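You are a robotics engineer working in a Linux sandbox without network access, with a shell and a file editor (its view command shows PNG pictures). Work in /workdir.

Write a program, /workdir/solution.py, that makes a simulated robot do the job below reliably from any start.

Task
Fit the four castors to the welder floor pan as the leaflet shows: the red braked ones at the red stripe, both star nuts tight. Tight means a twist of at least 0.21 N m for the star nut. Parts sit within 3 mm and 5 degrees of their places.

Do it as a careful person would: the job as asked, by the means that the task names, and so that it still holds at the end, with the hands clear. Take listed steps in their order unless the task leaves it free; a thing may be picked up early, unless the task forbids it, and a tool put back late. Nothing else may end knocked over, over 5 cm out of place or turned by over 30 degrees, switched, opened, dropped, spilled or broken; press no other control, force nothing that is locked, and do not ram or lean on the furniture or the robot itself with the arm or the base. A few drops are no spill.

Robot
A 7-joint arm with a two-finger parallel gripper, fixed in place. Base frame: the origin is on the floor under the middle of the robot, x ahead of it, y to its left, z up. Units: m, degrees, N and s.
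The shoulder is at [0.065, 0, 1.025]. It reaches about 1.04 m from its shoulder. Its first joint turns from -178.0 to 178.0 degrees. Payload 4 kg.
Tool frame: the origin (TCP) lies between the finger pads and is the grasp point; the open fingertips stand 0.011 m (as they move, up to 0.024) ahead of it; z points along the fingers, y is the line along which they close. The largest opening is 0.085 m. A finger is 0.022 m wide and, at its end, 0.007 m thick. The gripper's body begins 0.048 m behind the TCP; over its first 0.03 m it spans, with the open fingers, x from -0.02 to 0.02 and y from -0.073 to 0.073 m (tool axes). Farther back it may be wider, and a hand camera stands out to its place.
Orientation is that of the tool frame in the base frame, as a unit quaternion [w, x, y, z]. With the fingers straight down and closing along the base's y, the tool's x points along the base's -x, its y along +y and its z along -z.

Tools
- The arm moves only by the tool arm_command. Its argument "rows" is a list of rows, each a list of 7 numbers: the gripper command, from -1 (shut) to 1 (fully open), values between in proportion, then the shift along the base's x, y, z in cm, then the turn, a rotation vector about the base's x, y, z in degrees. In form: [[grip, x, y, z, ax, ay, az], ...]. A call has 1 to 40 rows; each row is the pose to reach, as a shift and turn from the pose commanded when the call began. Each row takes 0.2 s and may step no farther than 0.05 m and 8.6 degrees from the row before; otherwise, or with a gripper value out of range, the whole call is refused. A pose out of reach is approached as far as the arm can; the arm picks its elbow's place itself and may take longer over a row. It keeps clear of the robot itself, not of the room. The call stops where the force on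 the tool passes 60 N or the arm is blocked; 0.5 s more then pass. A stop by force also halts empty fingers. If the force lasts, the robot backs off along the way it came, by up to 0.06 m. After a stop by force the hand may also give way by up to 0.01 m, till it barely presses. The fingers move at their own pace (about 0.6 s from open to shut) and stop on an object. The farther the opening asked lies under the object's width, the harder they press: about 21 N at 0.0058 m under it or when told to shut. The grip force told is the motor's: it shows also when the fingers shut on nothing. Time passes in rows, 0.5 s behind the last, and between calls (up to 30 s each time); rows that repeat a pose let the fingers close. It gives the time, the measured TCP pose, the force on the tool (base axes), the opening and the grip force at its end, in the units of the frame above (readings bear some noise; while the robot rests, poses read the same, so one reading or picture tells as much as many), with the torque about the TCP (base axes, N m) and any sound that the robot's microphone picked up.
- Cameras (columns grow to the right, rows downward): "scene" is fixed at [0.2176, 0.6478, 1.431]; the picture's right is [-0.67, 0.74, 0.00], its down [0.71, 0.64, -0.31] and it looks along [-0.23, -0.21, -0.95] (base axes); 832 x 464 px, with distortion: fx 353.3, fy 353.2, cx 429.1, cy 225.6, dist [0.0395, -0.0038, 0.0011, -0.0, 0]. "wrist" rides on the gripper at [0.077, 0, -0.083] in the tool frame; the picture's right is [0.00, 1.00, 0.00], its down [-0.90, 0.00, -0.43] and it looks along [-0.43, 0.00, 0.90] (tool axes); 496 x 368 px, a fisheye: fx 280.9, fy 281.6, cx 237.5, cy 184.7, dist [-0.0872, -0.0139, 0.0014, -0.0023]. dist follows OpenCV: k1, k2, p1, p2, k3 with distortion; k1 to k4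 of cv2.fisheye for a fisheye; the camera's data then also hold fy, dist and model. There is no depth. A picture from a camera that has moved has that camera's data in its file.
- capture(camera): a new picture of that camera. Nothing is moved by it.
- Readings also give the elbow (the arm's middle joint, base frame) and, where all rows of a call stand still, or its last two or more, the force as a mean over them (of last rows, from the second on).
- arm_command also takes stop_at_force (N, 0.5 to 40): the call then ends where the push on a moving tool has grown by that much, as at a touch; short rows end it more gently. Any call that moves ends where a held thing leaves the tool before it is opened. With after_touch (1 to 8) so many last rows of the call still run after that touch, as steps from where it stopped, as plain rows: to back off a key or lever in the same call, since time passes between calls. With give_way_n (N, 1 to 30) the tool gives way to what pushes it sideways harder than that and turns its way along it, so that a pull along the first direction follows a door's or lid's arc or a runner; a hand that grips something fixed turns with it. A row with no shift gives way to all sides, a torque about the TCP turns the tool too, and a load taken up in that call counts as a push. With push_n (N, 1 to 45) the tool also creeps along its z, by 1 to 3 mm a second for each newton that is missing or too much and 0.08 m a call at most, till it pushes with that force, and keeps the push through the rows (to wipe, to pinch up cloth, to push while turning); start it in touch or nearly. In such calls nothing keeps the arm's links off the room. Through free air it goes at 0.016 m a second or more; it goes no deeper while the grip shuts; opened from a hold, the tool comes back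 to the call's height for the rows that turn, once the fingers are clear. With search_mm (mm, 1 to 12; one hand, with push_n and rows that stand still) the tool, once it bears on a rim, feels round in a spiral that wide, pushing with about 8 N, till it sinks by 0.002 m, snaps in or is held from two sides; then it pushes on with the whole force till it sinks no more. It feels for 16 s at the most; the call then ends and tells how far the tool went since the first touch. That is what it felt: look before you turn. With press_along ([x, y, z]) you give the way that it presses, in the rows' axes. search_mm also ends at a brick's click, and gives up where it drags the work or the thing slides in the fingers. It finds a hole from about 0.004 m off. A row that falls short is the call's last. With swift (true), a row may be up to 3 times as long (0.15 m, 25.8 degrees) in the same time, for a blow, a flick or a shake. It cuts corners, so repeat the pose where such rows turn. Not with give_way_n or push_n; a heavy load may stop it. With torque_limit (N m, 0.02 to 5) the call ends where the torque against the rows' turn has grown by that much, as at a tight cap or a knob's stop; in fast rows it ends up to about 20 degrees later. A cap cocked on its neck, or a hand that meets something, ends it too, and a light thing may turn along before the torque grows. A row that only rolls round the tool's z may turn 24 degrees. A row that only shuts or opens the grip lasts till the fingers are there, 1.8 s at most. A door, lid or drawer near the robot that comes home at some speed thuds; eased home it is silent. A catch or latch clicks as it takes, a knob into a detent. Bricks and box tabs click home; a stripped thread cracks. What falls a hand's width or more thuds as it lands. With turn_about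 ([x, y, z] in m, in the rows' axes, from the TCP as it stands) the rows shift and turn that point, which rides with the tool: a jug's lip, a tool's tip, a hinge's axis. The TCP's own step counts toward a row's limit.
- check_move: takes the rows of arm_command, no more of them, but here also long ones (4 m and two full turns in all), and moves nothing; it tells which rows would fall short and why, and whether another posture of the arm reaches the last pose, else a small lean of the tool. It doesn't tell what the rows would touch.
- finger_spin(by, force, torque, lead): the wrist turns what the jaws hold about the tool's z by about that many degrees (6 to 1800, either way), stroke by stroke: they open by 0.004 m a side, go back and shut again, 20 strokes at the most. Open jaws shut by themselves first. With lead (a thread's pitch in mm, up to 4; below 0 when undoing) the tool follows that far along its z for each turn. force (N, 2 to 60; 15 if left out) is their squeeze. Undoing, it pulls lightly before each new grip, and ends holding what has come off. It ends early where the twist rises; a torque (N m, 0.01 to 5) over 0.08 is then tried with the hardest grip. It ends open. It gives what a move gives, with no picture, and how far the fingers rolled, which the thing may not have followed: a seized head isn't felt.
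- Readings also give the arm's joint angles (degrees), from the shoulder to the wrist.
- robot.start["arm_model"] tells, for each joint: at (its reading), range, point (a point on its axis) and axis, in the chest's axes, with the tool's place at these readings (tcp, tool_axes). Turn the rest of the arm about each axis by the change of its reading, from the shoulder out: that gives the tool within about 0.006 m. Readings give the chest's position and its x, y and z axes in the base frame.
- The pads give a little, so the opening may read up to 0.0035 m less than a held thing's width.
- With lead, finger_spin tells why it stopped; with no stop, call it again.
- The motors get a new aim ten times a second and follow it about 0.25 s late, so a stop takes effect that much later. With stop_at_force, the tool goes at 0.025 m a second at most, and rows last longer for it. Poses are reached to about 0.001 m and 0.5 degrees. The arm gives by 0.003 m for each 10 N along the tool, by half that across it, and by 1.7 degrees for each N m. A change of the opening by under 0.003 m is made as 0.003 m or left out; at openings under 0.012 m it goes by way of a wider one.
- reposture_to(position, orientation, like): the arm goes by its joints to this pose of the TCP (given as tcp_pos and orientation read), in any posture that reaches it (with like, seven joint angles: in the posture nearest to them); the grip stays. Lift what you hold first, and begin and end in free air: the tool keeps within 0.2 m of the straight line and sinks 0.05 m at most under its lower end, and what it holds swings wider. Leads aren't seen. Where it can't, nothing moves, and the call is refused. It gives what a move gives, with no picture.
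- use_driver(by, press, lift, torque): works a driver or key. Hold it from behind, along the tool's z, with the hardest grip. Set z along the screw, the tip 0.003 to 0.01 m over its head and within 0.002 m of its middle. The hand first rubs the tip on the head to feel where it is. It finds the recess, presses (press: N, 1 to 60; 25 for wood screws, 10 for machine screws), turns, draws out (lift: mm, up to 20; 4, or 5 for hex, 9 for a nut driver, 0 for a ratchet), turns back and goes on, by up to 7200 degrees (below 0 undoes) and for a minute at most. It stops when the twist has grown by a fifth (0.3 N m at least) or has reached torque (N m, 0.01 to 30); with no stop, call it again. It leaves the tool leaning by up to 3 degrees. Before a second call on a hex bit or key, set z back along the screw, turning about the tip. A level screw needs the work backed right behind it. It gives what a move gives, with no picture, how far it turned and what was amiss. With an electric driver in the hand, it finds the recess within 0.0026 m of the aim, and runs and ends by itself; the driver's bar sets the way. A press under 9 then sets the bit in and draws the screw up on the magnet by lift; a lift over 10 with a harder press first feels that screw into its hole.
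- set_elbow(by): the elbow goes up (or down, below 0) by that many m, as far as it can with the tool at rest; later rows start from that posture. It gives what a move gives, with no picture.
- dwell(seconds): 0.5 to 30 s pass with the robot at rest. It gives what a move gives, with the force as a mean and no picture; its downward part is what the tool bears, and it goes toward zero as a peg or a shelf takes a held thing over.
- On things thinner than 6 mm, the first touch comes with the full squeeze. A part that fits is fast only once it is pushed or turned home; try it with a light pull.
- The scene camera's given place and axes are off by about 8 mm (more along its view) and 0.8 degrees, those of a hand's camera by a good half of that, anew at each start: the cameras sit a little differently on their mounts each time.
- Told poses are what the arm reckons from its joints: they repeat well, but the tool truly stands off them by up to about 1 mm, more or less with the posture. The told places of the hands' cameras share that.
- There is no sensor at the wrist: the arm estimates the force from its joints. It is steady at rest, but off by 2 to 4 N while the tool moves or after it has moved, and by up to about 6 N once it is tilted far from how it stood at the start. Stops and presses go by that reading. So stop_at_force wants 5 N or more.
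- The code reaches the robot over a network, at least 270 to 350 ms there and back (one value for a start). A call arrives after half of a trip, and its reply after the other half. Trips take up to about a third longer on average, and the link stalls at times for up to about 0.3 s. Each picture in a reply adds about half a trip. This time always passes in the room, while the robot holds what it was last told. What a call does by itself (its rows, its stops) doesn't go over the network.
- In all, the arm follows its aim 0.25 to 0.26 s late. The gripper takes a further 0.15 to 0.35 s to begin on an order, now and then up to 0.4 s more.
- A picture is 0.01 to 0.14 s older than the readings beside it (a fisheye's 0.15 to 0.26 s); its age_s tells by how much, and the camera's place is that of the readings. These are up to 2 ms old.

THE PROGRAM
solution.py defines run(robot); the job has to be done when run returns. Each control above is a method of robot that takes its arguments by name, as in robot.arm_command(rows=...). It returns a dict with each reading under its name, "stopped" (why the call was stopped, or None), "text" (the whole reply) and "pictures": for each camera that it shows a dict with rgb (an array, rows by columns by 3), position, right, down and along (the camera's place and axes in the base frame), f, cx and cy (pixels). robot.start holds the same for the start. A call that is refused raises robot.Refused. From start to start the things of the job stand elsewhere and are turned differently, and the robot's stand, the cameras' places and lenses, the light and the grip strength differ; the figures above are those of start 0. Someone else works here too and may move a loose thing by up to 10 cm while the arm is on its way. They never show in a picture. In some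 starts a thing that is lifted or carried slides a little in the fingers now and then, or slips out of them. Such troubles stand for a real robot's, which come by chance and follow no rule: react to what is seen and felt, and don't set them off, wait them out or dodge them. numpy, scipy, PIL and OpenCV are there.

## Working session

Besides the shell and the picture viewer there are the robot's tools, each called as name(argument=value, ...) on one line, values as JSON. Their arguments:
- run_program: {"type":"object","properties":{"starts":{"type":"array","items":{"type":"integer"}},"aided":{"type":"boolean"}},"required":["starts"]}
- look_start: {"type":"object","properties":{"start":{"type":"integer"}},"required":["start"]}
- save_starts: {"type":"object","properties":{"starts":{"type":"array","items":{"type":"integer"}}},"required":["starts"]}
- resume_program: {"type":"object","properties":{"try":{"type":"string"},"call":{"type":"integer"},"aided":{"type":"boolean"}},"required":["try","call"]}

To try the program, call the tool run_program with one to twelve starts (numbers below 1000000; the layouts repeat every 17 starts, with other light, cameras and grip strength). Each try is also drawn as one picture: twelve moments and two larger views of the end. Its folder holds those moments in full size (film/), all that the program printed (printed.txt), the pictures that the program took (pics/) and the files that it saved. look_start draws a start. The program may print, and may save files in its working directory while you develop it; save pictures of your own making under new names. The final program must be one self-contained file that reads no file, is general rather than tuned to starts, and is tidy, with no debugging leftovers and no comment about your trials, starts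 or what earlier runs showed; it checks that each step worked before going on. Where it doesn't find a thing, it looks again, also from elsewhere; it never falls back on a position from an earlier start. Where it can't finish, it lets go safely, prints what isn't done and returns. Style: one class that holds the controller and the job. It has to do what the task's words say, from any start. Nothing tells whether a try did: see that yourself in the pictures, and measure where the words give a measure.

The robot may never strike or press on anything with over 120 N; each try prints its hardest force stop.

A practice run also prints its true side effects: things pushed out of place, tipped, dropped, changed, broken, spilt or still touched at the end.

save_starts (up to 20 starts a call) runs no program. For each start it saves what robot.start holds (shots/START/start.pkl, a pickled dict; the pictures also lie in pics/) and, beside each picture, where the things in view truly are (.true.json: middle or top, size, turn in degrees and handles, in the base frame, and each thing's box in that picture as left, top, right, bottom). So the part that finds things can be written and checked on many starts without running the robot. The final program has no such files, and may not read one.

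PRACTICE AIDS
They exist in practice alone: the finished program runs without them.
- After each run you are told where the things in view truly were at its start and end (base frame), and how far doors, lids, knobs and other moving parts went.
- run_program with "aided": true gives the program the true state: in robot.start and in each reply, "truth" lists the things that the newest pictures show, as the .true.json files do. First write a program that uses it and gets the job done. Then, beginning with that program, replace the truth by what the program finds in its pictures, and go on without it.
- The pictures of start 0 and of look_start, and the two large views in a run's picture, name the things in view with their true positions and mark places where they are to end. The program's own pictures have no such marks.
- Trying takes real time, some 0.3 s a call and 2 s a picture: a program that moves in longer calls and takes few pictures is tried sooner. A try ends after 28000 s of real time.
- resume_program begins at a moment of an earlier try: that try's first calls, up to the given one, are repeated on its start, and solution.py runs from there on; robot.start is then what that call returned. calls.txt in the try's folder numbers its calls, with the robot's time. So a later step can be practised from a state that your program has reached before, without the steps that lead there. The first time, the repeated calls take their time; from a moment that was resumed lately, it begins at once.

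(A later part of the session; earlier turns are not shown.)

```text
truly, at the start (base frame, m): welder floor pan middle [0.318, 0.459, 0.756], turned 47.0 degrees; braked castor middle [0.381, 0.278, 0.732], turned -49.0 degrees; braked castor middle [0.099, 0.533, 0.732], turned -77.0 degrees; clamp bar middle [0.175, 0.702, 0.739], turned 59.0 degrees; wide washer middle [0.203, 0.317, 0.746], turned -49.0 degrees; plain castor middle [0.176, 0.59, 0.732], turned 29.0 degrees; plain castor middle [0.498, 0.203, 0.732], turned 21.0 degrees; clamp bar middle [0.507, 0.338, 0.739], turned 140.0 degrees; wide washer middle [0.241, 0.273, 0.746], turned -49.0 degrees; star nut middle [0.131, 0.391, 0.736], turned 145.0 degrees; star nut middle [0.303, 0.23, 0.736], turned 77.0 degrees; plain castor wheel middle [0.511, 0.208, 0.771], turned to -0.0 degrees (shut 0.0, open 360.0); braked castor wheel middle [0.39, 0.267, 0.771], turned to -0.0 degrees (shut 0.0, open 360.0); plain castor fork middle [0.502, 0.205, 0.752], turned to 0.0 degrees (shut 0.0, open 360.0); braked castor fork middle [0.384, 0.274, 0.752], turned to 0.0 degrees (shut 0.0, open 360.0); braked castor pedal middle [0.403, 0.252, 0.742], turned to -0.0 degrees (shut 0.0, open 24.0)
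truly, at the end (base frame, m): welder floor pan middle [0.317, 0.459, 0.756], turned 46.0 degrees; braked castor middle [0.302, 0.348, 0.752], turned -44.0 degrees; braked castor middle [0.207, 0.44, 0.752], turned 136.0 degrees; clamp bar middle [0.379, 0.524, 0.76], turned -134.0 degrees; plain castor middle [0.426, 0.478, 0.752], turned -44.0 degrees; plain castor middle [0.331, 0.569, 0.752], turned 136.0 degrees; clamp bar middle [0.254, 0.394, 0.76], turned -134.0 degrees; star nut middle [0.379, 0.524, 0.778], turned 80.0 degrees; star nut middle [0.255, 0.394, 0.778], turned 54.0 degrees; plain castor wheel middle [0.321, 0.579, 0.791], turned to -70.8 degrees (shut 0.0, open 360.0); plain castor wheel middle [0.436, 0.469, 0.791], turned to 0.3 degrees (shut 0.0, open 360.0); plain castor fork middle [0.328, 0.573, 0.772], turned to -0.7 degrees (shut 0.0, open 360.0); plain castor fork middle [0.43, 0.475, 0.772], turned to 0.8 degrees (shut 0.0, open 360.0); braked castor wheel middle [0.312, 0.339, 0.791], turned to 1.9 degrees (shut 0.0, open 360.0); braked castor wheel middle [0.197, 0.449, 0.791], turned to 51.4 degrees (shut 0.0, open 360.0); braked castor fork middle [0.306, 0.345, 0.772], turned to 0.9 degrees (shut 0.0, open 360.0)
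truly, parts that move: plain castor wheel turns from 0 (shut) to 360 (open) degrees: -0 at the start, -70.7 to 2.9 on the way, 0.6 at the end; braked castor wheel turns from 0 (shut) to 360 (open) degrees: -0 at the start, -0 to 67.3 on the way, 1.9 at the end; plain castor fork turns from 0 (shut) to 360 (open) degrees: 0 at the start, -1.2 to 0.3 on the way, -0.6 at the end; braked castor fork turns from 0 (shut) to 360 (open) degrees: 0 at the start, -11.4 to 5 on the way, 0.9 at the end; braked castor pedal turns from 0 (shut) to 24 (open) degrees: -0 at the start, -0 to -0 on the way, -0 at the end; braked castor wheel turns from 0 (shut) to 360 (open) degrees: -0 at the start, -0 to -0 on the way, -0 at the end; braked castor wheel turns from 0 (shut) to 360 (open) degrees: -0 at the start, -0 to -0 on the way, -0 at the end; braked castor wheel turns from 0 (shut) to 360 (open) degrees: 2.8 at the start, 2.8 to 2.8 on the way, 2.8 at the end
Setback after 87 s: the arm did not get through (stopped in row 9: the held thing left the tool; the commanded pose is now the measured one)
Setback after 202 s: the arm did not get through (stopped in row 6: the held thing left the tool; the commanded pose is now the measured one)
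Setback after 309 s: the fingers met something on the way to the braked castor
Setback after 415 s: the fingers met something on the way to the braked castor
Setback after 909 s: the arm did not get through (stopped in row 9: the held thing left the tool; the commanded pose is now the measured one)
Done: all four castors are fitted and both nuts are tight.

start 219: the program ran to its end; ended at 1394 s after 621 calls; force stops 0; side effects: none; picture: runs/038_start219/film.png
truly, at the start (base frame, m): welder floor pan middle [0.354, 0.534, 0.756], turned -46.0 degrees; braked castor middle [0.489, 0.307, 0.732], turned 21.0 degrees; braked castor middle [0.206, 0.771, 0.732], turned 153.0 degrees; clamp bar middle [0.103, 0.621, 0.739], turned -80.0 degrees; wide washer middle [0.243, 0.403, 0.746], turned -62.0 degrees; plain castor middle [0.29, 0.814, 0.732], turned 140.0 degrees; plain castor middle [0.535, 0.416, 0.732], turned -168.0 degrees; clamp bar middle [0.456, 0.233, 0.739], turned 41.0 degrees; wide washer middle [0.27, 0.352, 0.746], turned -62.0 degrees; star nut middle [0.101, 0.501, 0.736], turned -123.0 degrees; star nut middle [0.363, 0.282, 0.736], turned -27.0 degrees; brass outlet guide middle [0.017, 0.735, 0.746], turned 45.0 degrees; washer rest middle [0.257, 0.378, 0.737], turned -62.0 degrees; grooved feed roll middle [-0.042, 0.771, 0.736], turned -45.0 degrees; braked castor wheel middle [0.194, 0.777, 0.771], turned to -0.0 degrees (shut 0.0, open 360.0); thumb nut middle [0.078, 0.799, 0.736], turned -45.0 degrees
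truly, at the end (base frame, m): welder floor pan middle [0.354, 0.535, 0.756], turned -46.0 degrees; braked castor middle [0.339, 0.645, 0.752], turned 44.0 degrees; braked castor middle [0.244, 0.554, 0.752], turned -136.0 degrees; clamp bar middle [0.291, 0.599, 0.76], turned -45.0 degrees; plain castor middle [0.464, 0.516, 0.752], turned 44.0 degrees; plain castor middle [0.369, 0.425, 0.752], turned -136.0 degrees; clamp bar middle [0.416, 0.47, 0.76], turned 135.0 degrees; star nut middle [0.417, 0.47, 0.778], turned -123.0 degrees; star nut middle [0.291, 0.599, 0.778], turned -25.0 degrees; plain castor wheel middle [0.474, 0.526, 0.791], turned to -0.7 degrees (shut 0.0, open 360.0); plain castor wheel middle [0.359, 0.415, 0.791], turned to -0.6 degrees (shut 0.0, open 360.0); plain castor fork middle [0.468, 0.52, 0.772], turned to 0.6 degrees (shut 0.0, open 360.0); plain castor fork middle [0.365, 0.421, 0.772], turned to 0.1 degrees (shut 0.0, open 360.0); braked castor wheel middle [0.349, 0.655, 0.791], turned to -0.2 degrees (shut 0.0, open 360.0); braked castor wheel middle [0.234, 0.544, 0.791], turned to 1.0 degrees (shut 0.0, open 360.0); braked castor fork middle [0.343, 0.649, 0.772], turned to 1.4 degrees (shut 0.0, open 360.0)
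truly, parts that move: braked castor wheel turns from 0 (shut) to 360 (open) degrees: -0 at the start, -0.2 to 15.8 on the way, -0.2 at the end; plain castor wheel turns from 0 (shut) to 360 (open) degrees: -0 at the start, -0.2 to 20.6 on the way, -0.2 at the end; plain castor fork turns from 0 (shut) to 360 (open) degrees: 0 at the start, -0.3 to 0.1 on the way, -0.1 at the end; braked castor wheel turns from 0 (shut) to 360 (open) degrees: -0 at the start, -0 to -0 on the way, -0 at the end; braked castor wheel turns from 0 (shut) to 360 (open) degrees: -0 at the start, -0 to -0 on the way, -0 at the end; braked castor fork turns from 0 (shut) to 360 (open) degrees: 0 at the start, -1.2 to 1.4 on the way, 1.4 at the end; braked castor pedal turns from 0 (shut) to 24 (open) degrees: -0 at the start, -0 to -0 on the way, -0 at the end; braked castor wheel turns from 0 (shut) to 360 (open) degrees: 0 at the start, 0 to 0 on the way, 0 at the end
Done: all four castors are fitted and both nuts are tight.

start 220: the program ran to its end; ended at 1372 s after 602 calls; force stops 0; side effects: none; picture: runs/038_start220/film.png
truly, at the start (base frame, m): welder floor pan middle [0.404, 0.449, 0.756], turned 43.0 degrees; braked castor middle [0.432, 0.25, 0.732], turned 164.0 degrees; braked castor middle [0.215, 0.597, 0.732], turned -118.0 degrees; clamp bar middle [0.053, 0.538, 0.739], turned 64.0 degrees; wide washer middle [0.168, 0.411, 0.746], turned -31.0 degrees; plain castor middle [0.257, 0.732, 0.732], turned -131.0 degrees; plain castor middle [0.609, 0.363, 0.732], turned -164.0 degrees; clamp bar middle [0.497, 0.164, 0.739], turned -75.0 degrees; wide washer middle [0.218, 0.382, 0.746], turned -31.0 degrees; star nut middle [0.082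, 0.419, 0.736], turned 68.0 degrees; star nut middle [0.285, 0.169, 0.736], turned -149.0 degrees; braked castor wheel middle [0.418, 0.253, 0.771], turned to -0.0 degrees (shut 0.0, open 360.0); braked castor fork middle [0.427, 0.251, 0.752], turned to 0.0 degrees (shut 0.0, open 360.0); braked castor pedal middle [0.399, 0.259, 0.742], turned to -0.0 degrees (shut 0.0, open 24.0); plain castor wheel middle [0.596, 0.359, 0.771], turned to -0.0 degrees (shut 0.0, open 360.0); plain castor fork middle [0.605, 0.361, 0.752], turned to 0.0 degrees (shut 0.0, open 360.0)
truly, at the end (base frame, m): welder floor pan middle [0.404, 0.449, 0.756], turned 44.0 degrees; braked castor middle [0.294, 0.435, 0.752], turned 134.0 degrees; braked castor middle [0.384, 0.339, 0.752], turned -46.0 degrees; clamp bar middle [0.339, 0.388, 0.76], turned 44.0 degrees; plain castor middle [0.424, 0.558, 0.752], turned 134.0 degrees; plain castor middle [0.515, 0.463, 0.752], turned -46.0 degrees; clamp bar middle [0.469, 0.511, 0.76], turned -136.0 degrees; star nut middle [0.339, 0.387, 0.778], turned -35.0 degrees; star nut middle [0.469, 0.511, 0.778], turned 166.0 degrees; plain castor wheel middle [0.524, 0.453, 0.791], turned to -0.3 degrees (shut 0.0, open 360.0); plain castor wheel middle [0.414, 0.568, 0.791], turned to -0.0 degrees (shut 0.0, open 360.0); plain castor fork middle [0.518, 0.46, 0.772], turned to -0.3 degrees (shut 0.0, open 360.0); plain castor fork middle [0.421, 0.562, 0.772], turned to 0.2 degrees (shut 0.0, open 360.0); castor base leaflet middle [0.547, 0.686, 0.863], turned -44.0 degrees; braked castor wheel middle [0.394, 0.33, 0.791], turned to -0.8 degrees (shut 0.0, open 360.0); braked castor wheel middle [0.284, 0.445, 0.791], turned to 0.1 degrees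 (shut 0.0, open 360.0)
truly, parts that move: braked castor wheel turns from 0 (shut) to 360 (open) degrees: -0 at the start, -0.3 to -0 on the way, -0.3 at the end; braked castor fork turns from 0 (shut) to 360 (open) degrees: 0 at the start, -0.5 to 0.1 on the way, -0.2 at the end; braked castor pedal turns from 0 (shut) to 24 (open) degrees: -0 at the start, -0 to -0 on the way, -0 at the end; plain castor wheel turns from 0 (shut) to 360 (open) degrees: -0 at the start, -0 to 0.1 on the way, 0.1 at the end; plain castor fork turns from 0 (shut) to 360 (open) degrees: 0 at the start, -0.2 to 0.3 on the way, -0.1 at the end; braked castor wheel turns from 0 (shut) to 360 (open) degrees: -0 at the start, -0 to -0 on the way, -0 at the end; braked castor wheel turns from 0 (shut) to 360 (open) degrees: -0 at the start, -0 to -0 on the way, -0 at the end; braked castor wheel turns from 0 (shut) to 360 (open) degrees: -0.2 at the start, -0.2 to -0.2 on the way, -0.2 at the end
Done: all four castors are fitted and both nuts are tight.

start 221: the program ran to its end; ended at 2575 s after 1048 calls; force stops 0; side effects: none; picture: runs/038_start221/film.png
truly, at the start (base frame, m): welder floor pan middle [0.388, 0.551, 0.756], turned -45.0 degrees; braked castor middle [0.461, 0.359, 0.732], turned 81.0 degrees; braked castor middle [0.162, 0.685, 0.732], turned 103.0 degrees; clamp bar middle [0.06, 0.649, 0.739], turned 19.0 degrees; wide washer middle [0.267, 0.418, 0.746], turned -42.0 degrees; plain castor middle [0.255, 0.704, 0.732], turned -146.0 degrees; plain castor middle [0.578, 0.386, 0.732], turned -19.0 degrees; clamp bar middle [0.382, 0.256, 0.739], turned -171.0 degrees; wide washer middle [0.311, 0.38, 0.746], turned -42.0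 degrees; star nut middle [0.12, 0.563, 0.736], turned 61.0 degrees; star nut middle [0.271, 0.324, 0.736], turned -121.0 degrees; washer rest middle [0.289, 0.399, 0.737], turned -42.0 degrees; braked castor wheel middle [0.159, 0.699, 0.771], turned to -0.0 degrees (shut 0.0, open 360.0); braked castor fork middle [0.161, 0.69, 0.752], turned to 0.0 degrees (shut 0.0, open 360.0); brass outlet guide middle [0.017, 0.735, 0.746], turned 45.0 degrees
truly, at the end (base frame, m): welder floor pan middle [0.389, 0.551, 0.756], turned -46.0 degrees; braked castor middle [0.373, 0.661, 0.752], turned 44.0 degrees; braked castor middle [0.278, 0.569, 0.752], turned -136.0 degrees; clamp bar middle [0.325, 0.615, 0.76], turned -45.0 degrees; plain castor middle [0.405, 0.44, 0.752], turned -136.0 degrees; plain castor middle [0.499, 0.532, 0.752], turned -46.0 degrees; clamp bar middle [0.452, 0.487, 0.76], turned 135.0 degrees; star nut middle [0.452, 0.486, 0.778], turned 71.0 degrees; star nut middle [0.326, 0.615, 0.778], turned -121.0 degrees; plain castor wheel middle [0.509, 0.542, 0.791], turned to 214.0 degrees (shut 0.0, open 360.0); plain castor wheel middle [0.395, 0.431, 0.791], turned to -1.5 degrees (shut 0.0, open 360.0); plain castor fork middle [0.502, 0.536, 0.772], turned to 90.6 degrees (shut 0.0, open 360.0); plain castor fork middle [0.401, 0.437, 0.772], turned to -0.0 degrees (shut 0.0, open 360.0); braked castor wheel middle [0.382, 0.671, 0.791], turned to -1.6 degrees (shut 0.0, open 360.0); braked castor wheel middle [0.268, 0.559, 0.791], turned to -7.6 degrees (shut 0.0, open 360.0); braked castor fork middle [0.376, 0.665, 0.772], turned to 0.8 degrees (shut 0.0, open 360.0)
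truly, parts that move: braked castor wheel turns from 0 (shut) to 360 (open) degrees: -0 at the start, -8.6 to 16.2 on the way, -1.6 at the end; braked castor fork turns from 0 (shut) to 360 (open) degrees: 0 at the start, -0.4 to 0.8 on the way, 0.8 at the end; plain castor wheel turns from 0 (shut) to 360 (open) degrees: -0 at the start, -7.3 to 238.9 on the way, -1.5 at the end; plain castor fork turns from 0 (shut) to 360 (open) degrees: 0 at the start, -0.2 to 97.2 on the way, -0.2 at the end; braked castor pedal turns from 0 (shut) to 24 (open) degrees: -0 at the start, -0 to -0 on the way, -0 at the end; braked castor fork turns from 0 (shut) to 360 (open) degrees: -0.1 at the start, -0.1 to -0.1 on the way, -0.1 at the end; braked castor fork turns from 0 (shut) to 360 (open) degrees: 0.1 at the start, -0.1 to 0.5 on the way, 0.5 at the end; braked castor fork turns from 0 (shut) to 360 (open) degrees: -0.1 at the start, -0.1 to -0.1 on the way, -0.1 at the end
Setback after 277 s: the arm did not get through (stopped in row 9: the held thing left the tool; the commanded pose is now the measured one)
Setback after 400 s: the arm did not get through (stopped in row 4: the held thing left the tool; the commanded pose is now the measured one)
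Setback after 515 s: the plain castor could not be lifted (stopped in row 4: the held thing left the tool; the commanded pose is now the measured one)
Setback after 714 s: the fingers missed the plain castor
Setback after 1008 s: the fingers missed the plain castor
Done: all four castors are fitted and both nuts are tight.

start 222: the program ran to its end; ended at 1347 s after 581 calls; force stops 0; side effects: none; picture: runs/038_start222/film.png
truly, at the start (base frame, m): welder floor pan middle [0.311, 0.513, 0.756], turned -49.0 degrees; braked castor middle [0.438, 0.366, 0.732], turned -150.0 degrees; braked castor middle [0.068, 0.612, 0.732], turned -106.0 degrees; clamp bar middle [0.169, 0.707, 0.739], turned 52.0 degrees; wide washer middle [0.179, 0.387, 0.746], turned -36.0 degrees; plain castor middle [0.242, 0.741, 0.732], turned -124.0 degrees; plain castor middle [0.514, 0.407, 0.732], turned 20.0 degrees; clamp bar middle [0.441, 0.194, 0.739], turned 179.0 degrees; wide washer middle [0.225, 0.353, 0.746], turned -36.0 degrees; star nut middle [0.083, 0.443, 0.736], turned 51.0 degrees; star nut middle [0.388, 0.28, 0.736], turned -24.0 degrees; braked castor wheel middle [0.064, 0.599, 0.771], turned to -0.0 degrees (shut 0.0, open 360.0); braked castor pedal middle [0.058, 0.579, 0.742], turned to -0.0 degrees (shut 0.0, open 24.0); braked castor fork middle [0.066, 0.607, 0.752], turned to 0.0 degrees (shut 0.0, open 360.0); washer rest middle [0.202, 0.37, 0.737], turned -36.0 degrees; brass outlet guide middle [-0.019, 0.7, 0.746], turned 45.0 degrees
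truly, at the end (base frame, m): welder floor pan middle [0.311, 0.513, 0.756], turned -49.0 degrees; braked castor middle [0.202, 0.537, 0.752], turned -139.0 degrees; braked castor middle [0.301, 0.624, 0.752], turned 41.0 degrees; clamp bar middle [0.37, 0.446, 0.76], turned -48.0 degrees; plain castor middle [0.321, 0.402, 0.752], turned -139.0 degrees; plain castor middle [0.42, 0.489, 0.752], turned 41.0 degrees; clamp bar middle [0.252, 0.581, 0.76], turned 131.0 degrees; star nut middle [0.37, 0.445, 0.778], turned 28.0 degrees; star nut middle [0.251, 0.581, 0.778], turned -31.0 degrees; plain castor wheel middle [0.31, 0.393, 0.791], turned to -0.5 degrees (shut 0.0, open 360.0); plain castor wheel middle [0.43, 0.499, 0.791], turned to -0.5 degrees (shut 0.0, open 360.0); plain castor fork middle [0.317, 0.399, 0.772], turned to -0.3 degrees (shut 0.0, open 360.0); plain castor fork middle [0.423, 0.493, 0.772], turned to 0.8 degrees (shut 0.0, open 360.0); braked castor wheel middle [0.192, 0.528, 0.791], turned to -0.4 degrees (shut 0.0, open 360.0); braked castor wheel middle [0.311, 0.634, 0.791], turned to -0.3 degrees (shut 0.0, open 360.0); braked castor fork middle [0.198, 0.534, 0.772], turned to -0.8 degrees (shut 0.0, open 360.0)
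truly, parts that move: braked castor wheel turns from 0 (shut) to 360 (open) degrees: -0 at the start, -0.4 to 0.1 on the way, -0.4 at the end; braked castor pedal turns from 0 (shut) to 24 (open) degrees: -0 at the start, -0 to -0 on the way, -0 at the end; braked castor fork turns from 0 (shut) to 360 (open) degrees: 0 at the start, -0.8 to 1.4 on the way, -0.8 at the end; plain castor wheel turns from 0 (shut) to 360 (open) degrees: -0 at the start, -0.3 to -0 on the way, -0.3 at the end; plain castor fork turns from 0 (shut) to 360 (open) degrees: 0 at the start, -0.2 to 0.8 on the way, -0.2 at the end; braked castor wheel turns from 0 (shut) to 360 (open) degrees: -0 at the start, -0 to -0 on the way, -0 at the end; braked castor wheel turns from 0 (shut) to 360 (open) degrees: -0 at the start, -0 to -0 on the way, -0 at the end; braked castor wheel turns from 0 (shut) to 360 (open) degrees: 0 at the start, 0 to 0 on the way, 0 at the end
Done: all four castors are fitted and both nuts are tight.

start 223: the program ran to its end; ended at 1396 s after 622 calls; force stops 0; side effects: none; picture: runs/038_start223/film.png
truly, at the start (base frame, m): welder floor pan middle [0.326, 0.466, 0.756], turned -44.0 degrees; braked castor middle [0.379, 0.226, 0.732], turned 32.0 degrees; braked castor middle [0.17, 0.584, 0.732], turned -47.0 degrees; clamp bar middle [0.095, 0.744, 0.739], turned 142.0 degrees; wide washer middle [0.171, 0.421, 0.746], turned -43.0 degrees; plain castor middle [0.371, 0.678, 0.732], turned 115.0 degrees; plain castor middle [0.617, 0.365, 0.732], turned -133.0 degrees; clamp bar middle [0.456, 0.576, 0.739], turned -137.0 degrees; wide washer middle [0.213, 0.381, 0.746], turned -43.0 degrees; star nut middle [0.067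, 0.482, 0.736], turned -167.0 degrees; star nut middle [0.29, 0.295, 0.736], turned -157.0 degrees; washer rest middle [0.192, 0.401, 0.737], turned -43.0 degrees; braked castor wheel middle [0.18, 0.574, 0.771], turned to -0.0 degrees (shut 0.0, open 360.0); braked castor pedal middle [0.194, 0.559, 0.742], turned to -0.0 degrees (shut 0.0, open 24.0); braked castor fork middle [0.174, 0.58, 0.752], turned to 0.0 degrees (shut 0.0, open 360.0); braked castor wheel middle [0.391, 0.234, 0.771], turned to -0.0 degrees (shut 0.0, open 360.0)
truly, at the end (base frame, m): welder floor pan middle [0.328, 0.468, 0.756], turned -44.0 degrees; braked castor middle [0.309, 0.578, 0.752], turned 46.0 degrees; braked castor middle [0.217, 0.484, 0.752], turned -134.0 degrees; clamp bar middle [0.392, 0.406, 0.76], turned 136.0 degrees; plain castor middle [0.438, 0.453, 0.752], turned 46.0 degrees; plain castor middle [0.346, 0.358, 0.752], turned -134.0 degrees; clamp bar middle [0.263, 0.531, 0.76], turned 136.0 degrees; star nut middle [0.392, 0.405, 0.778], turned 8.0 degrees; star nut middle [0.263, 0.531, 0.778], turned -162.0 degrees; plain castor wheel middle [0.448, 0.463, 0.791], turned to -1.1 degrees (shut 0.0, open 360.0); plain castor wheel middle [0.336, 0.349, 0.791], turned to -1.7 degrees (shut 0.0, open 360.0); plain castor fork middle [0.442, 0.456, 0.772], turned to -0.6 degrees (shut 0.0, open 360.0); plain castor fork middle [0.342, 0.355, 0.772], turned to -0.5 degrees (shut 0.0, open 360.0); braked castor wheel middle [0.319, 0.588, 0.791], turned to -1.4 degrees (shut 0.0, open 360.0); braked castor wheel middle [0.208, 0.474, 0.791], turned to 0.7 degrees (shut 0.0, open 360.0); braked castor fork middle [0.313, 0.582, 0.772], turned to 0.2 degrees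 (shut 0.0, open 360.0)
truly, parts that move: braked castor wheel turns from 0 (shut) to 360 (open) degrees: -0 at the start, -0 to -0 on the way, -0 at the end; braked castor pedal turns from 0 (shut) to 24 (open) degrees: -0 at the start, -0 to -0 on the way, -0 at the end; braked castor fork turns from 0 (shut) to 360 (open) degrees: 0 at the start, -0.2 to 0.4 on the way, 0.2 at the end; braked castor wheel turns from 0 (shut) to 360 (open) degrees: -0 at the start, -0 to -0 on the way, -0 at the end; braked castor wheel turns from 0 (shut) to 360 (open) degrees: -0 at the start, -1.4 to 0.3 on the way, -1.4 at the end; plain castor wheel turns from 0 (shut) to 360 (open) degrees: -0 at the start, -1 to 0.1 on the way, -1 at the end; plain castor fork turns from 0 (shut) to 360 (open) degrees: 0 at the start, -0.7 to 0.2 on the way, -0.4 at the end; braked castor pedal turns from 0 (shut) to 24 (open) degrees: -0 at the start, -0 to -0 on the way, -0 at the end
Setback after 973 s: the fingers missed the star nut
Done: all four castors are fitted and both nuts are tight.
```

View /workdir/runs/038_start221/film.png

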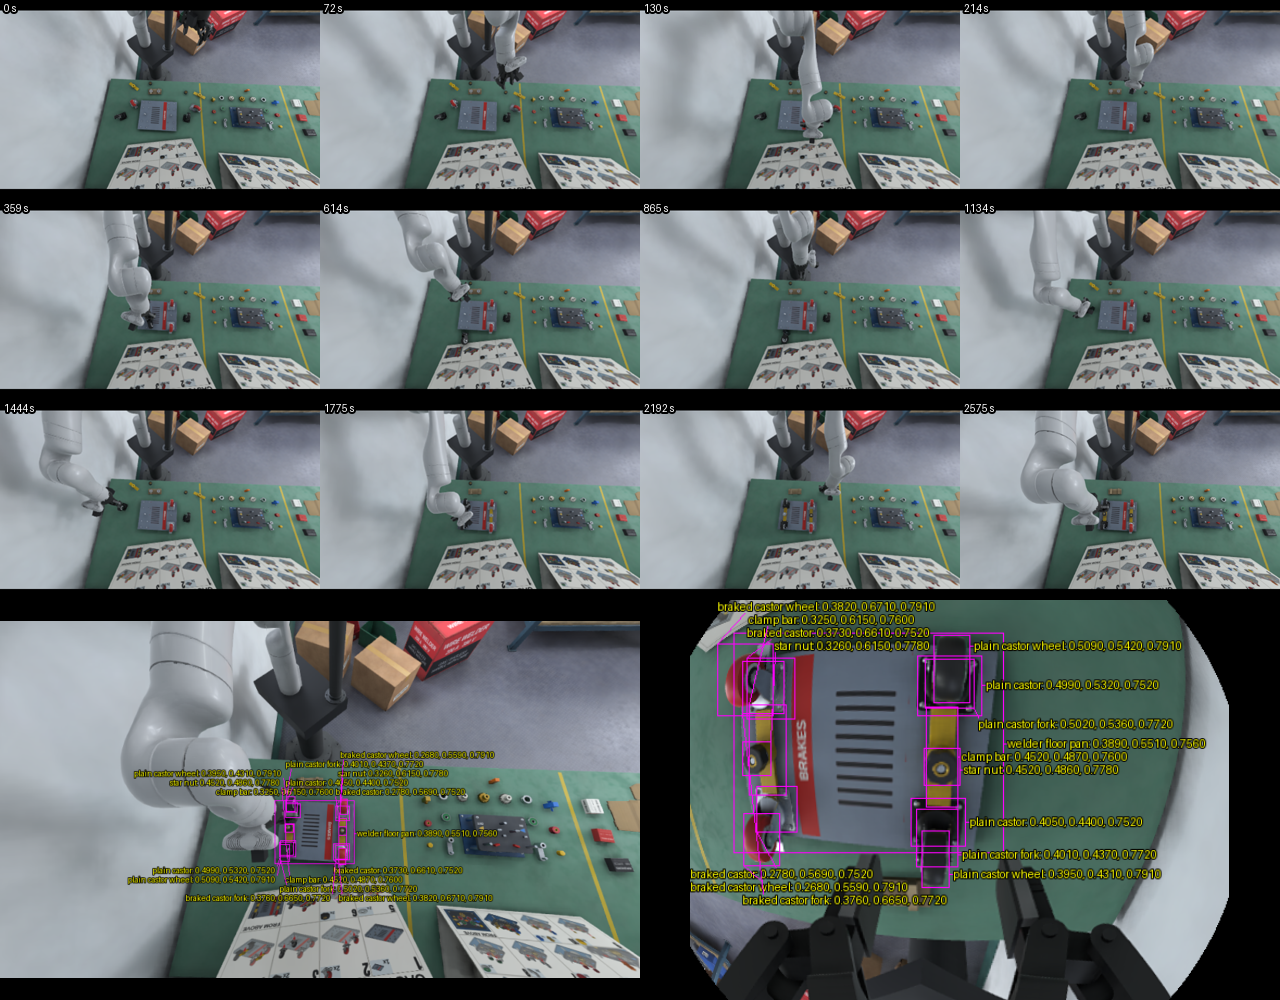

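```bash
cd /workdir; cat src/a_head.py | head -230
```

```text
"""Fits four castors to the welder floor pan, in the order of the leaflet.

Braked castors (at the red stripe), plain castors, clamp bars, washers, star nuts.
Things are found by matching solid models to colour maps and measured by fitting their
edges in the wrist camera, whose mount is first calibrated on the pan's markings.
Lengths are in m (shapes of parts in mm), angles in degrees, poses are 4 x 4 matrices.
"""
import itertools
from types import SimpleNamespace

import cv2
import numpy as np
from scipy import ndimage
from scipy.optimize import least_squares
from scipy.spatial.transform import Rotation

MM = 0.001
UP = np.array([0.0, 0.0, 1.0])

SHOULDER = np.array([0.065, 0.0, 1.025])
HAND_LENGTH = 0.3095                    # wrist centre to TCP
UPPER_ARM, FOREARM = 0.421, 0.314
WRIST_RANGE = (0.265, 0.722)            # usable distance of the wrist from the shoulder
MOST_LEAN = 45                          # of the hand
LEAST_BEND = 10                         # of the wrist, which may flip over when it is straight
CAMERA_IN_TOOL = np.array([0.077, 0.0, -0.083])
CAMERA_AXES = Rotation.from_euler("zy", [90, -25.5], degrees=True).as_matrix().T
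FULL_OPENING = 0.085
BENCH_GUESS = 0.73                      # replaced by the measured height
CELL = 0.005                            # of the bench map, which spans the arm's reach
MAP_HALF = 1.1

PAN_TOP, STUD_TOP = 0.020, 0.053        # above the pan's foot
STUD_X, SEAT_Y = 0.090, 0.066           # the stripe is at the pan's -x end
PLATE, BOSS, WASHER, NUT = 0.0025, 0.017, 0.002, 0.013
REST_TOP, REST_SPAN = 0.015, 0.029
PIN = 0.006
MOST_TILT = 120                         # of a fallen part
PITCH, THREAD = 0.00125, 0.0075         # of the studs; a nut runs down by the thread's length

TONES = ("shade", "warmth", "blueness")
TONE_MIX = np.array([(1 / 3, 1 / 3, 1 / 3), (1.3, -1.3, 0), (0, -1.3, 1.3)])
CASTORS = ("braked castor", "plain castor")
ORDER = CASTORS + ("clamp bar", "washer", "star nut")
FORK, WHEEL, TREAD, PLATE_SIDE = 0.030, 0.020, 0.0497, 0.050    # widths by which a castor may be held
WIDTHS = {"clamp bar": 0.026, "washer": 0.024, "star nut": 0.0275}
PLAY = 0.016                            # extra opening with which the fingers pass a part
NUT_PLAY = 0.012                        # the same between two strokes on a nut
HOVER = 0.055                           # height over a grasp from which the part is measured
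TURN_STEP = 7.5                         # the most that the hand turns in a row
SWEEP = 45                              # of a stroke on a nut; longer ones drag the pan along
TIGHT = 0.21                            # N m
BAR_DRAG = 1.0                          # tightening drags a bar round by about this much
RUN_DOWN, MOST_STROKES = 46, 86         # strokes on a nut before it can be tight, and in all
CRUISE = 0.10                           # a height over the bench that clears all the parts
CLEARANCE = 0.025                       # between a carried part and what it passes over
SAG = 0.015                             # a castor can slide this much farther down in the fingers than other parts
LEAST_DETAIL = 2e5                      # pixels per square metre in which parts can be made out
MOST_COST = 30.0                        # of a way to handle a part that is still worth trying
MOST_STEPS, MOST_SETBACKS = 70, 14


# ---------------------------------------------------------------- geometry

def frame(position=(0, 0, 0), yaw=0.0, pitch=0.0, roll=0.0):
    pose = np.eye(4)
    pose[:3, :3] = Rotation.from_euler("ZYX", [yaw, pitch, roll], degrees=True).as_matrix()
    pose[:3, 3] = position
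    return pose


def tool_frame(position, heading, lean=0.0):
    """Fingers down, camera behind the heading; lean tips the wrist towards the heading."""
    return frame(position, heading, 180.0 + lean)


def shifted(pose, by):
    return frame(by) @ pose


def place(pose, points):
    return points @ pose[:3, :3].T + pose[:3, 3]


def yaw_of(pose):
    return np.degrees(np.arctan2(-pose[0, 1], pose[1, 1]))


def lean_of(tool):
    return np.degrees(np.arctan2(tool[2, 0], -tool[2, 2]))


def tilt_of(pose):
    return np.degrees(np.arccos(np.clip(pose[2, 2], -1, 1)))


def wrap(angle, period=360.0):
    return (angle + period / 2) % period - period / 2


def direction(angle):
    return np.array([np.cos(np.radians(angle)), np.sin(np.radians(angle)), 0.0])


def azimuth(position):
    return np.degrees(np.arctan2(position[1] - SHOULDER[1], position[0] - SHOULDER[0]))


def radius(position):
    return np.hypot(position[0] - SHOULDER[0], position[1] - SHOULDER[1])


def apart(one, other):
    return np.linalg.norm(one[:2, 3] - other[:2, 3])


def ramp(value, zero, one):
    return np.clip((value - zero) / (one - zero), 0, 1)


def rating(entry):
    """The score or the cost with which a tuple begins."""
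    return entry[0]


def fingertip(opening):
    """How far the fingertips stand ahead of the TCP."""
    return 0.057 * np.sqrt(1 - (opening / 0.114 - 0.103) ** 2) - 0.0327


# ---------------------------------------------------------------- shapes (given in mm)

def box(xs, ys, zs):
    return np.array(list(itertools.product(xs, ys, zs)), float) * MM


def lattice(xs, ys, zs, step=8):
    return box(*(np.linspace(a, b, int(np.ceil((b - a) / step)) + 1) for a, b in (xs, ys, zs)))


def drum(size, zs, x=0, y=0):
    turn = np.radians(np.arange(0, 360, 18))
    return np.array([(x + size * np.cos(a), y + size * np.sin(a), z) for a in turn for z in zs]) * MM


def axle_drum(size, ys):
    return drum(size, ys, 14, 41)[:, [0, 2, 1]]


def rim(size, zs, x=0, y=0, inward=False, count=32):
    """Edge samples round a circle: x, y, outward normal, lower and upper height."""
    turn = np.arange(count) * 2 * np.pi / count
    sign = -1 if inward else 1
    return np.array([((x + size * np.cos(a)) * MM, (y + size * np.sin(a)) * MM,
                      sign * np.cos(a), sign * np.sin(a), zs[0] * MM, zs[1] * MM) for a in turn])


def border(xs, ys, zs, step, corner):
    """Edge samples along a rectangle, without its corners."""
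    def along(a, b):
        count = max(1, int((b - a - 2 * corner) / step))
        return a + corner + (np.arange(count) + 0.5) * (b - a - 2 * corner) / count
    rows = [(x, y, 0, n) for y, n in zip(ys, (-1, 1)) for x in along(*xs)]
    rows += [(x, y, n, 0) for x, n in zip(xs, (-1, 1)) for y in along(*ys)]
    return np.array([(x * MM, y * MM, nx, ny, zs[0] * MM, zs[1] * MM) for x, y, nx, ny in rows])


def castor_model(body, tyre, pedal):
    """x runs along the trail, from the middle of the plate's underside."""
    corners = list(itertools.product((-20, 20), repeat=2))
    plate = np.vstack([drum(5, (0, PLATE / MM), x, y) for x, y in corners])
    base = [(body, plate), (body, drum(18, (3, 11)))] + [(body, box((20, 48), (-9.5, 9.5), (10, 13)))] * pedal
    legs = [np.vstack([box((-12, 14), ys, (11,)), axle_drum(7, ys)]) for ys in ((-14, -11), (11, 14))]
    pieces = base + [("any", leg) for leg in legs]
    pieces += [(tyre, np.vstack([axle_drum(23.5, (-10, 10)), axle_drum(25, (-4, 4))]))]
    for side, leg in zip((-1, 1), legs):
        pieces += [("any", axle_drum(15, (10 * side,)), (0, side, 0)), ("any", leg, (0, side, 0))]
    pieces += [(*piece, -UP) for piece in base]
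    edges = [border((-25, 25), (-25, 25), (0, PLATE / MM), 1.2, 5)]
    edges += [rim(3, (0, PLATE / MM), x, y, inward=True, count=14) for x, y in corners]
    edges += [rim(5, (0, PLATE / MM), x, y, count=24)[[k + 2, k + 3, k + 4]]
              for (x, y), k in zip(corners, (12, 6, 18, 0))]
    return SimpleNamespace(pieces=pieces, edges=np.vstack(edges), key=tyre, heart=(0.014, 0, 0.041), key_z=0.048,
                           blob=0.018, period=360, height=0.066, screens=slice(1, None),
                           rests=[(0, 0), (69, 0), (-108, 0), (0, 98), (0, -98)])


def all_models():
    """Each model has coloured convex pieces in the order of drawing, edge samples, a key colour (in a blob of
    a certain size, at key_z), a heart, the period of its turn, the pieces that may screen its edges, and the
    pitch and roll of the ways in which it may come to rest."""
    stripe, slot_x = ((-57.95, -34.92), (-95.07, 95.07)), (-9.2, 46.48)
    slots = [(slot_x, (13.34 * k - 0.94, 13.34 * k + 3.62)) for k in range(-4, 5)]
    top = (PAN_TOP / MM,) * 2
    pan = SimpleNamespace(
        pieces=[("grey", box((-130, 130), (-100, 100), (0, top[0]))), ("red", box(*stripe, top))]
        + [("any", box(slot_x, (-55, 58), top))]
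        + [("any", drum(4, (top[0], STUD_TOP / MM), x)) for x in (-STUD_X / MM, STUD_X / MM)],
        edges=np.vstack([border((-130, 130), (-100, 100), (0, top[0]), 6, 3), border(*stripe, top, 4, 2)]
                        + [border(*slot, top, 7, 2) for slot in slots]),
        key="red", heart=(0, 0, PAN_TOP), key_z=PAN_TOP, blob=0.02, period=360, height=PAN_TOP, screens=slice(3, 5))
    bar = SimpleNamespace(
        pieces=[("yellow", box((-45.5, 45.5), (-11, 11), (0, 4))), ("yellow", drum(13, (0, 17))),
                ("dark", drum(3.6, (17,)))],
        edges=np.vstack([border((-45.5, 45.5), (-11, 11), (0, 4), 1.5, 1), rim(4.4, (17, 17), inward=True),
                         rim(13, (17, 17))]),
        key="yellow", heart=(0, 0, 0.0085), key_z=0.008, blob=0.022, period=180, height=BOSS, screens=slice(1, 2),
        rests=[(0, 0)])
    rest = SimpleNamespace(
        pieces=[("wood", box((-50, 50), (-22, 22), (0, 5)))]
        + [("wood", box((x - 6, x + 6), (-22, 22), (5, 15))) for x in (-29, 29)]
        + [("any", drum(13, (16,), x)) for x in (-29, 29)],
        edges=border((-50, 50), (-22, 22), (0, 5), 2, 1),
        key="wood", heart=(0, 0, 0.006), key_z=0.006, blob=0.03, period=180, height=REST_TOP, screens=slice(0))
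    washer = SimpleNamespace(
        pieces=[("grey", drum(12, (0, 2)))],
        edges=np.vstack([rim(12, (0, 2), count=64), rim(4.47, (0, 2), inward=True, count=24)]),
        key="grey", heart=(0, 0, 0.001), period=0, height=WASHER, screens=slice(0))
    nut = SimpleNamespace(
        pieces=[("dark", drum(13.4, (0, 13))), ("brass", drum(6.3, (13,)), UP), ("any", drum(4.6, (13,)), UP)],
        edges=np.vstack([rim(6.27, (13, 13), count=40), rim(4.18, (13, 13), inward=True, count=24)]),
        key="knob", heart=(0, 0, 0.0065), key_z=0.011, blob=0.022, period=0, height=NUT, screens=slice(0),
        rests=[(0, 0), (0, 90)])
    return {"pan": pan, "braked castor": castor_model("grey", "red", True),
            "plain castor": castor_model("dark", "dark", False), "clamp bar": bar,
            "washer rest": rest, "washer": washer, "star nut": nut}


MODELS = all_models()
```

run_program(starts=[224,225,226,227,228,229,230,231,232,233,234,235])

```text
start 224: the program ran to its end; ended at 1497 s after 666 calls; force stops 0; side effects: none; picture: runs/039_start224/film.png
truly, at the start (base frame, m): welder floor pan middle [0.5, 0.562, 0.756], turned -71.0 degrees; braked castor middle [0.59, 0.35, 0.732], turned 117.0 degrees; braked castor middle [0.259, 0.683, 0.732], turned -141.0 degrees; clamp bar middle [0.167, 0.596, 0.739], turned 7.0 degrees; wide washer middle [0.276, 0.502, 0.746], turned -42.0 degrees; plain castor middle [0.339, 0.76, 0.732], turned 167.0 degrees; plain castor middle [0.66, 0.253, 0.732], turned 76.0 degrees; clamp bar middle [0.547, 0.211, 0.739], turned 27.0 degrees; wide washer middle [0.319, 0.463, 0.746], turned -42.0 degrees; star nut middle [0.37, 0.406, 0.736], turned -44.0 degrees; star nut middle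 [0.391, 0.307, 0.736], turned -101.0 degrees; washer rest middle [0.297, 0.483, 0.737], turned -42.0 degrees; braked castor wheel middle [0.584, 0.363, 0.771], turned to -0.0 degrees (shut 0.0, open 360.0); braked castor pedal middle [0.574, 0.381, 0.742], turned to -0.0 degrees (shut 0.0, open 24.0); braked castor fork middle [0.588, 0.355, 0.752], turned to 0.0 degrees (shut 0.0, open 360.0); braked castor wheel middle [0.248, 0.675, 0.771], turned to -0.0 degrees (shut 0.0, open 360.0)
truly, at the end (base frame, m): welder floor pan middle [0.494, 0.566, 0.756], turned -71.0 degrees; braked castor middle [0.528, 0.672, 0.752], turned 19.0 degrees; braked castor middle [0.403, 0.63, 0.752], turned -161.0 degrees; clamp bar middle [0.466, 0.651, 0.76], turned -71.0 degrees; plain castor middle [0.585, 0.502, 0.752], turned 19.0 degrees; plain castor middle [0.46, 0.46, 0.752], turned -162.0 degrees; clamp bar middle [0.522, 0.481, 0.76], turned 109.0 degrees; star nut middle [0.522, 0.481, 0.778], turned -62.0 degrees; star nut middle [0.465, 0.651, 0.778], turned -109.0 degrees; braked castor wheel middle [0.39, 0.626, 0.791], turned to -2.0 degrees (shut 0.0, open 360.0); braked castor fork middle [0.398, 0.629, 0.772], turned to 0.2 degrees (shut 0.0, open 360.0); braked castor wheel middle [0.541, 0.676, 0.791], turned to -1.7 degrees (shut 0.0, open 360.0); braked castor fork middle [0.532, 0.673, 0.772], turned to -1.1 degrees (shut 0.0, open 360.0); plain castor wheel middle [0.447, 0.456, 0.791], turned to -2.7 degrees (shut 0.0, open 360.0); plain castor fork middle [0.455, 0.458, 0.772], turned to -1.0 degrees (shut 0.0, open 360.0); plain castor wheel middle [0.598, 0.506, 0.791], turned to 1.2 degrees (shut 0.0, open 360.0)
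truly, parts that move: braked castor wheel turns from 0 (shut) to 360 (open) degrees: -0 at the start, -0 to -0 on the way, -0 at the end; braked castor pedal turns from 0 (shut) to 24 (open) degrees: -0 at the start, -0 to -0 on the way, -0 at the end; braked castor fork turns from 0 (shut) to 360 (open) degrees: 0 at the start, -0.5 to 0.2 on the way, 0 at the end; braked castor wheel turns from 0 (shut) to 360 (open) degrees: -0 at the start, -0 to -0 on the way, -0 at the end; braked castor wheel turns from 0 (shut) to 360 (open) degrees: -0 at the start, -1 to 0.2 on the way, -1 at the end; plain castor wheel turns from 0 (shut) to 360 (open) degrees: -0 at the start, -0.5 to 26.3 on the way, -0.5 at the end; plain castor fork turns from 0 (shut) to 360 (open) degrees: 0 at the start, -1.4 to 0.2 on the way, -1 at the end; braked castor pedal turns from 0 (shut) to 24 (open) degrees: -0 at the start, -0 to -0 on the way, -0 at the end
Done: all four castors are fitted and both nuts are tight.

start 225: the program ran to its end; ended at 1325 s after 593 calls; force stops 0; side effects: none; picture: runs/039_start225/film.png
truly, at the start (base frame, m): welder floor pan middle [0.409, 0.453, 0.756], turned -47.0 degrees; braked castor middle [0.545, 0.271, 0.732], turned -121.0 degrees; braked castor middle [0.257, 0.571, 0.732], turned -72.0 degrees; clamp bar middle [0.078, 0.581, 0.739], turned 122.0 degrees; wide washer middle [0.356, 0.292, 0.746], turned -50.0 degrees; plain castor middle [0.215, 0.648, 0.732], turned -47.0 degrees; plain castor middle [0.61, 0.385, 0.732], turned -54.0 degrees; clamp bar middle [0.531, 0.13, 0.739], turned 167.0 degrees; wide washer middle [0.393, 0.248, 0.746], turned -50.0 degrees; star nut middle [0.197,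 0.514, 0.736], turned -93.0 degrees; star nut middle [0.416, 0.167, 0.736], turned -35.0 degrees; brass outlet guide middle [0.052, 0.629, 0.746], turned 45.0 degrees; braked castor wheel middle [0.261, 0.558, 0.771], turned to -0.0 degrees (shut 0.0, open 360.0); grooved feed roll middle [-0.007, 0.665, 0.736], turned -45.0 degrees; plain castor wheel middle [0.224, 0.637, 0.771], turned to -0.0 degrees (shut 0.0, open 360.0); braked castor fork middle [0.258, 0.566, 0.752], turned to 0.0 degrees (shut 0.0, open 360.0)
truly, at the end (base frame, m): welder floor pan middle [0.409, 0.452, 0.756], turned -47.0 degrees; braked castor middle [0.3, 0.474, 0.752], turned -137.0 degrees; braked castor middle [0.396, 0.563, 0.752], turned 43.0 degrees; clamp bar middle [0.348, 0.519, 0.76], turned 134.0 degrees; plain castor middle [0.422, 0.342, 0.752], turned -137.0 degrees; plain castor middle [0.519, 0.431, 0.752], turned 43.0 degrees; clamp bar middle [0.469, 0.387, 0.76], turned 133.0 degrees; star nut middle [0.47, 0.386, 0.778], turned -84.0 degrees; star nut middle [0.348, 0.519, 0.778], turned -23.0 degrees; plain castor wheel middle [0.411, 0.333, 0.791], turned to -0.3 degrees (shut 0.0, open 360.0); plain castor wheel middle [0.529, 0.441, 0.791], turned to -0.9 degrees (shut 0.0, open 360.0); plain castor fork middle [0.418, 0.339, 0.772], turned to -0.6 degrees (shut 0.0, open 360.0); plain castor fork middle [0.522, 0.435, 0.772], turned to 0.1 degrees (shut 0.0, open 360.0); braked castor wheel middle [0.29, 0.465, 0.791], turned to -0.1 degrees (shut 0.0, open 360.0); braked castor wheel middle [0.406, 0.573, 0.791], turned to -1.1 degrees (shut 0.0, open 360.0); washer rest middle [0.375, 0.27, 0.737], turned -50.0 degrees
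truly, parts that move: braked castor wheel turns from 0 (shut) to 360 (open) degrees: -0 at the start, -0.8 to -0 on the way, -0.1 at the end; plain castor wheel turns from 0 (shut) to 360 (open) degrees: -0 at the start, -0.3 to -0 on the way, -0.3 at the end; braked castor fork turns from 0 (shut) to 360 (open) degrees: 0 at the start, -0.1 to 0.2 on the way, 0.2 at the end; braked castor pedal turns from 0 (shut) to 24 (open) degrees: -0 at the start, -0 to -0 on the way, -0 at the end; braked castor wheel turns from 0 (shut) to 360 (open) degrees: -0 at the start, -0 to -0 on the way, -0 at the end; braked castor wheel turns from 0 (shut) to 360 (open) degrees: -0 at the start, -0 to -0 on the way, -0 at the end; plain castor fork turns from 0 (shut) to 360 (open) degrees: 0 at the start, -0.7 to 0 on the way, -0.7 at the end; braked castor wheel turns from 0 (shut) to 360 (open) degrees: -0.1 at the start, -0.1 to -0.1 on the way, -0.1 at the end
Done: all four castors are fitted and both nuts are tight.

start 226: the program ran to its end; ended at 1384 s after 615 calls; force stops 0; side effects: none; picture: runs/039_start226/film.png
truly, at the start (base frame, m): welder floor pan middle [0.357, 0.544, 0.756], turned 15.0 degrees; braked castor middle [0.446, 0.265, 0.732], turned 64.0 degrees; braked castor middle [0.094, 0.632, 0.732], turned 16.0 degrees; clamp bar middle [0.188, 0.8, 0.739], turned -43.0 degrees; wide washer middle [0.156, 0.423, 0.746], turned -48.0 degrees; plain castor middle [0.216, 0.687, 0.732], turned 48.0 degrees; plain castor middle [0.474, 0.378, 0.732], turned -107.0 degrees; clamp bar middle [0.542, 0.257, 0.739], turned 133.0 degrees; wide washer middle [0.195, 0.38, 0.746], turned -48.0 degrees; star nut middle [0.07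, 0.527, 0.736], turned -130.0 degrees; star nut middle [0.344, 0.206, 0.736], turned 4.0 degrees; braked castor wheel middle [0.452, 0.278, 0.771], turned to -0.0 degrees (shut 0.0, open 360.0); braked castor fork middle [0.448, 0.27, 0.752], turned to 0.0 degrees (shut 0.0, open 360.0); braked castor pedal middle [0.461, 0.296, 0.742], turned to -0.0 degrees (shut 0.0, open 24.0); plain castor wheel middle [0.47, 0.365, 0.771], turned to -0.0 degrees (shut 0.0, open 360.0); plain castor fork middle [0.473, 0.373, 0.752], turned to 0.0 degrees (shut 0.0, open 360.0)
truly, at the end (base frame, m): welder floor pan middle [0.357, 0.545, 0.756], turned 15.0 degrees; braked castor middle [0.252, 0.585, 0.752], turned 105.0 degrees; braked castor middle [0.287, 0.457, 0.752], turned -75.0 degrees; clamp bar middle [0.443, 0.568, 0.76], turned 16.0 degrees; plain castor middle [0.426, 0.632, 0.752], turned 105.0 degrees; plain castor middle [0.46, 0.505, 0.752], turned -75.0 degrees; clamp bar middle [0.27, 0.521, 0.76], turned -164.0 degrees; star nut middle [0.443, 0.568, 0.778], turned 152.0 degrees; star nut middle [0.27, 0.521, 0.778], turned -42.0 degrees; plain castor wheel middle [0.464, 0.491, 0.791], turned to -0.0 degrees (shut 0.0, open 360.0); plain castor fork middle [0.462, 0.5, 0.772], turned to -0.4 degrees (shut 0.0, open 360.0); plain castor wheel middle [0.422, 0.646, 0.791], turned to 0.6 degrees (shut 0.0, open 360.0); plain castor fork middle [0.425, 0.637, 0.772], turned to -0.6 degrees (shut 0.0, open 360.0); braked castor wheel middle [0.291, 0.444, 0.791], turned to -0.6 degrees (shut 0.0, open 360.0); braked castor fork middle [0.289, 0.453, 0.772], turned to -0.0 degrees (shut 0.0, open 360.0); braked castor wheel middle [0.249, 0.598, 0.791],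 turned to -0.0 degrees (shut 0.0, open 360.0)
truly, parts that move: braked castor wheel turns from 0 (shut) to 360 (open) degrees: -0 at the start, -0.6 to 0.1 on the way, -0.6 at the end; braked castor fork turns from 0 (shut) to 360 (open) degrees: 0 at the start, -0.2 to 1 on the way, -0 at the end; braked castor pedal turns from 0 (shut) to 24 (open) degrees: -0 at the start, -0 to -0 on the way, -0 at the end; plain castor wheel turns from 0 (shut) to 360 (open) degrees: -0 at the start, -0 to 0.7 on the way, 0 at the end; plain castor fork turns from 0 (shut) to 360 (open) degrees: 0 at the start, -0.5 to 0.2 on the way, -0.5 at the end; plain castor wheel turns from 0 (shut) to 360 (open) degrees: -0 at the start, -0 to -0 on the way, -0 at the end; plain castor fork turns from 0 (shut) to 360 (open) degrees: 0 at the start, 0 to 0 on the way, 0 at the end; plain castor wheel turns from 0 (shut) to 360 (open) degrees: -0 at the start, -0 to -0 on the way, -0 at the end
Setback after 392 s: the fingers missed the clamp bar
Done: all four castors are fitted and both nuts are tight.

start 227: the program ran to its end; ended at 2086 s after 983 calls; force stops 0; side effects: none; picture: runs/039_start227/film.png
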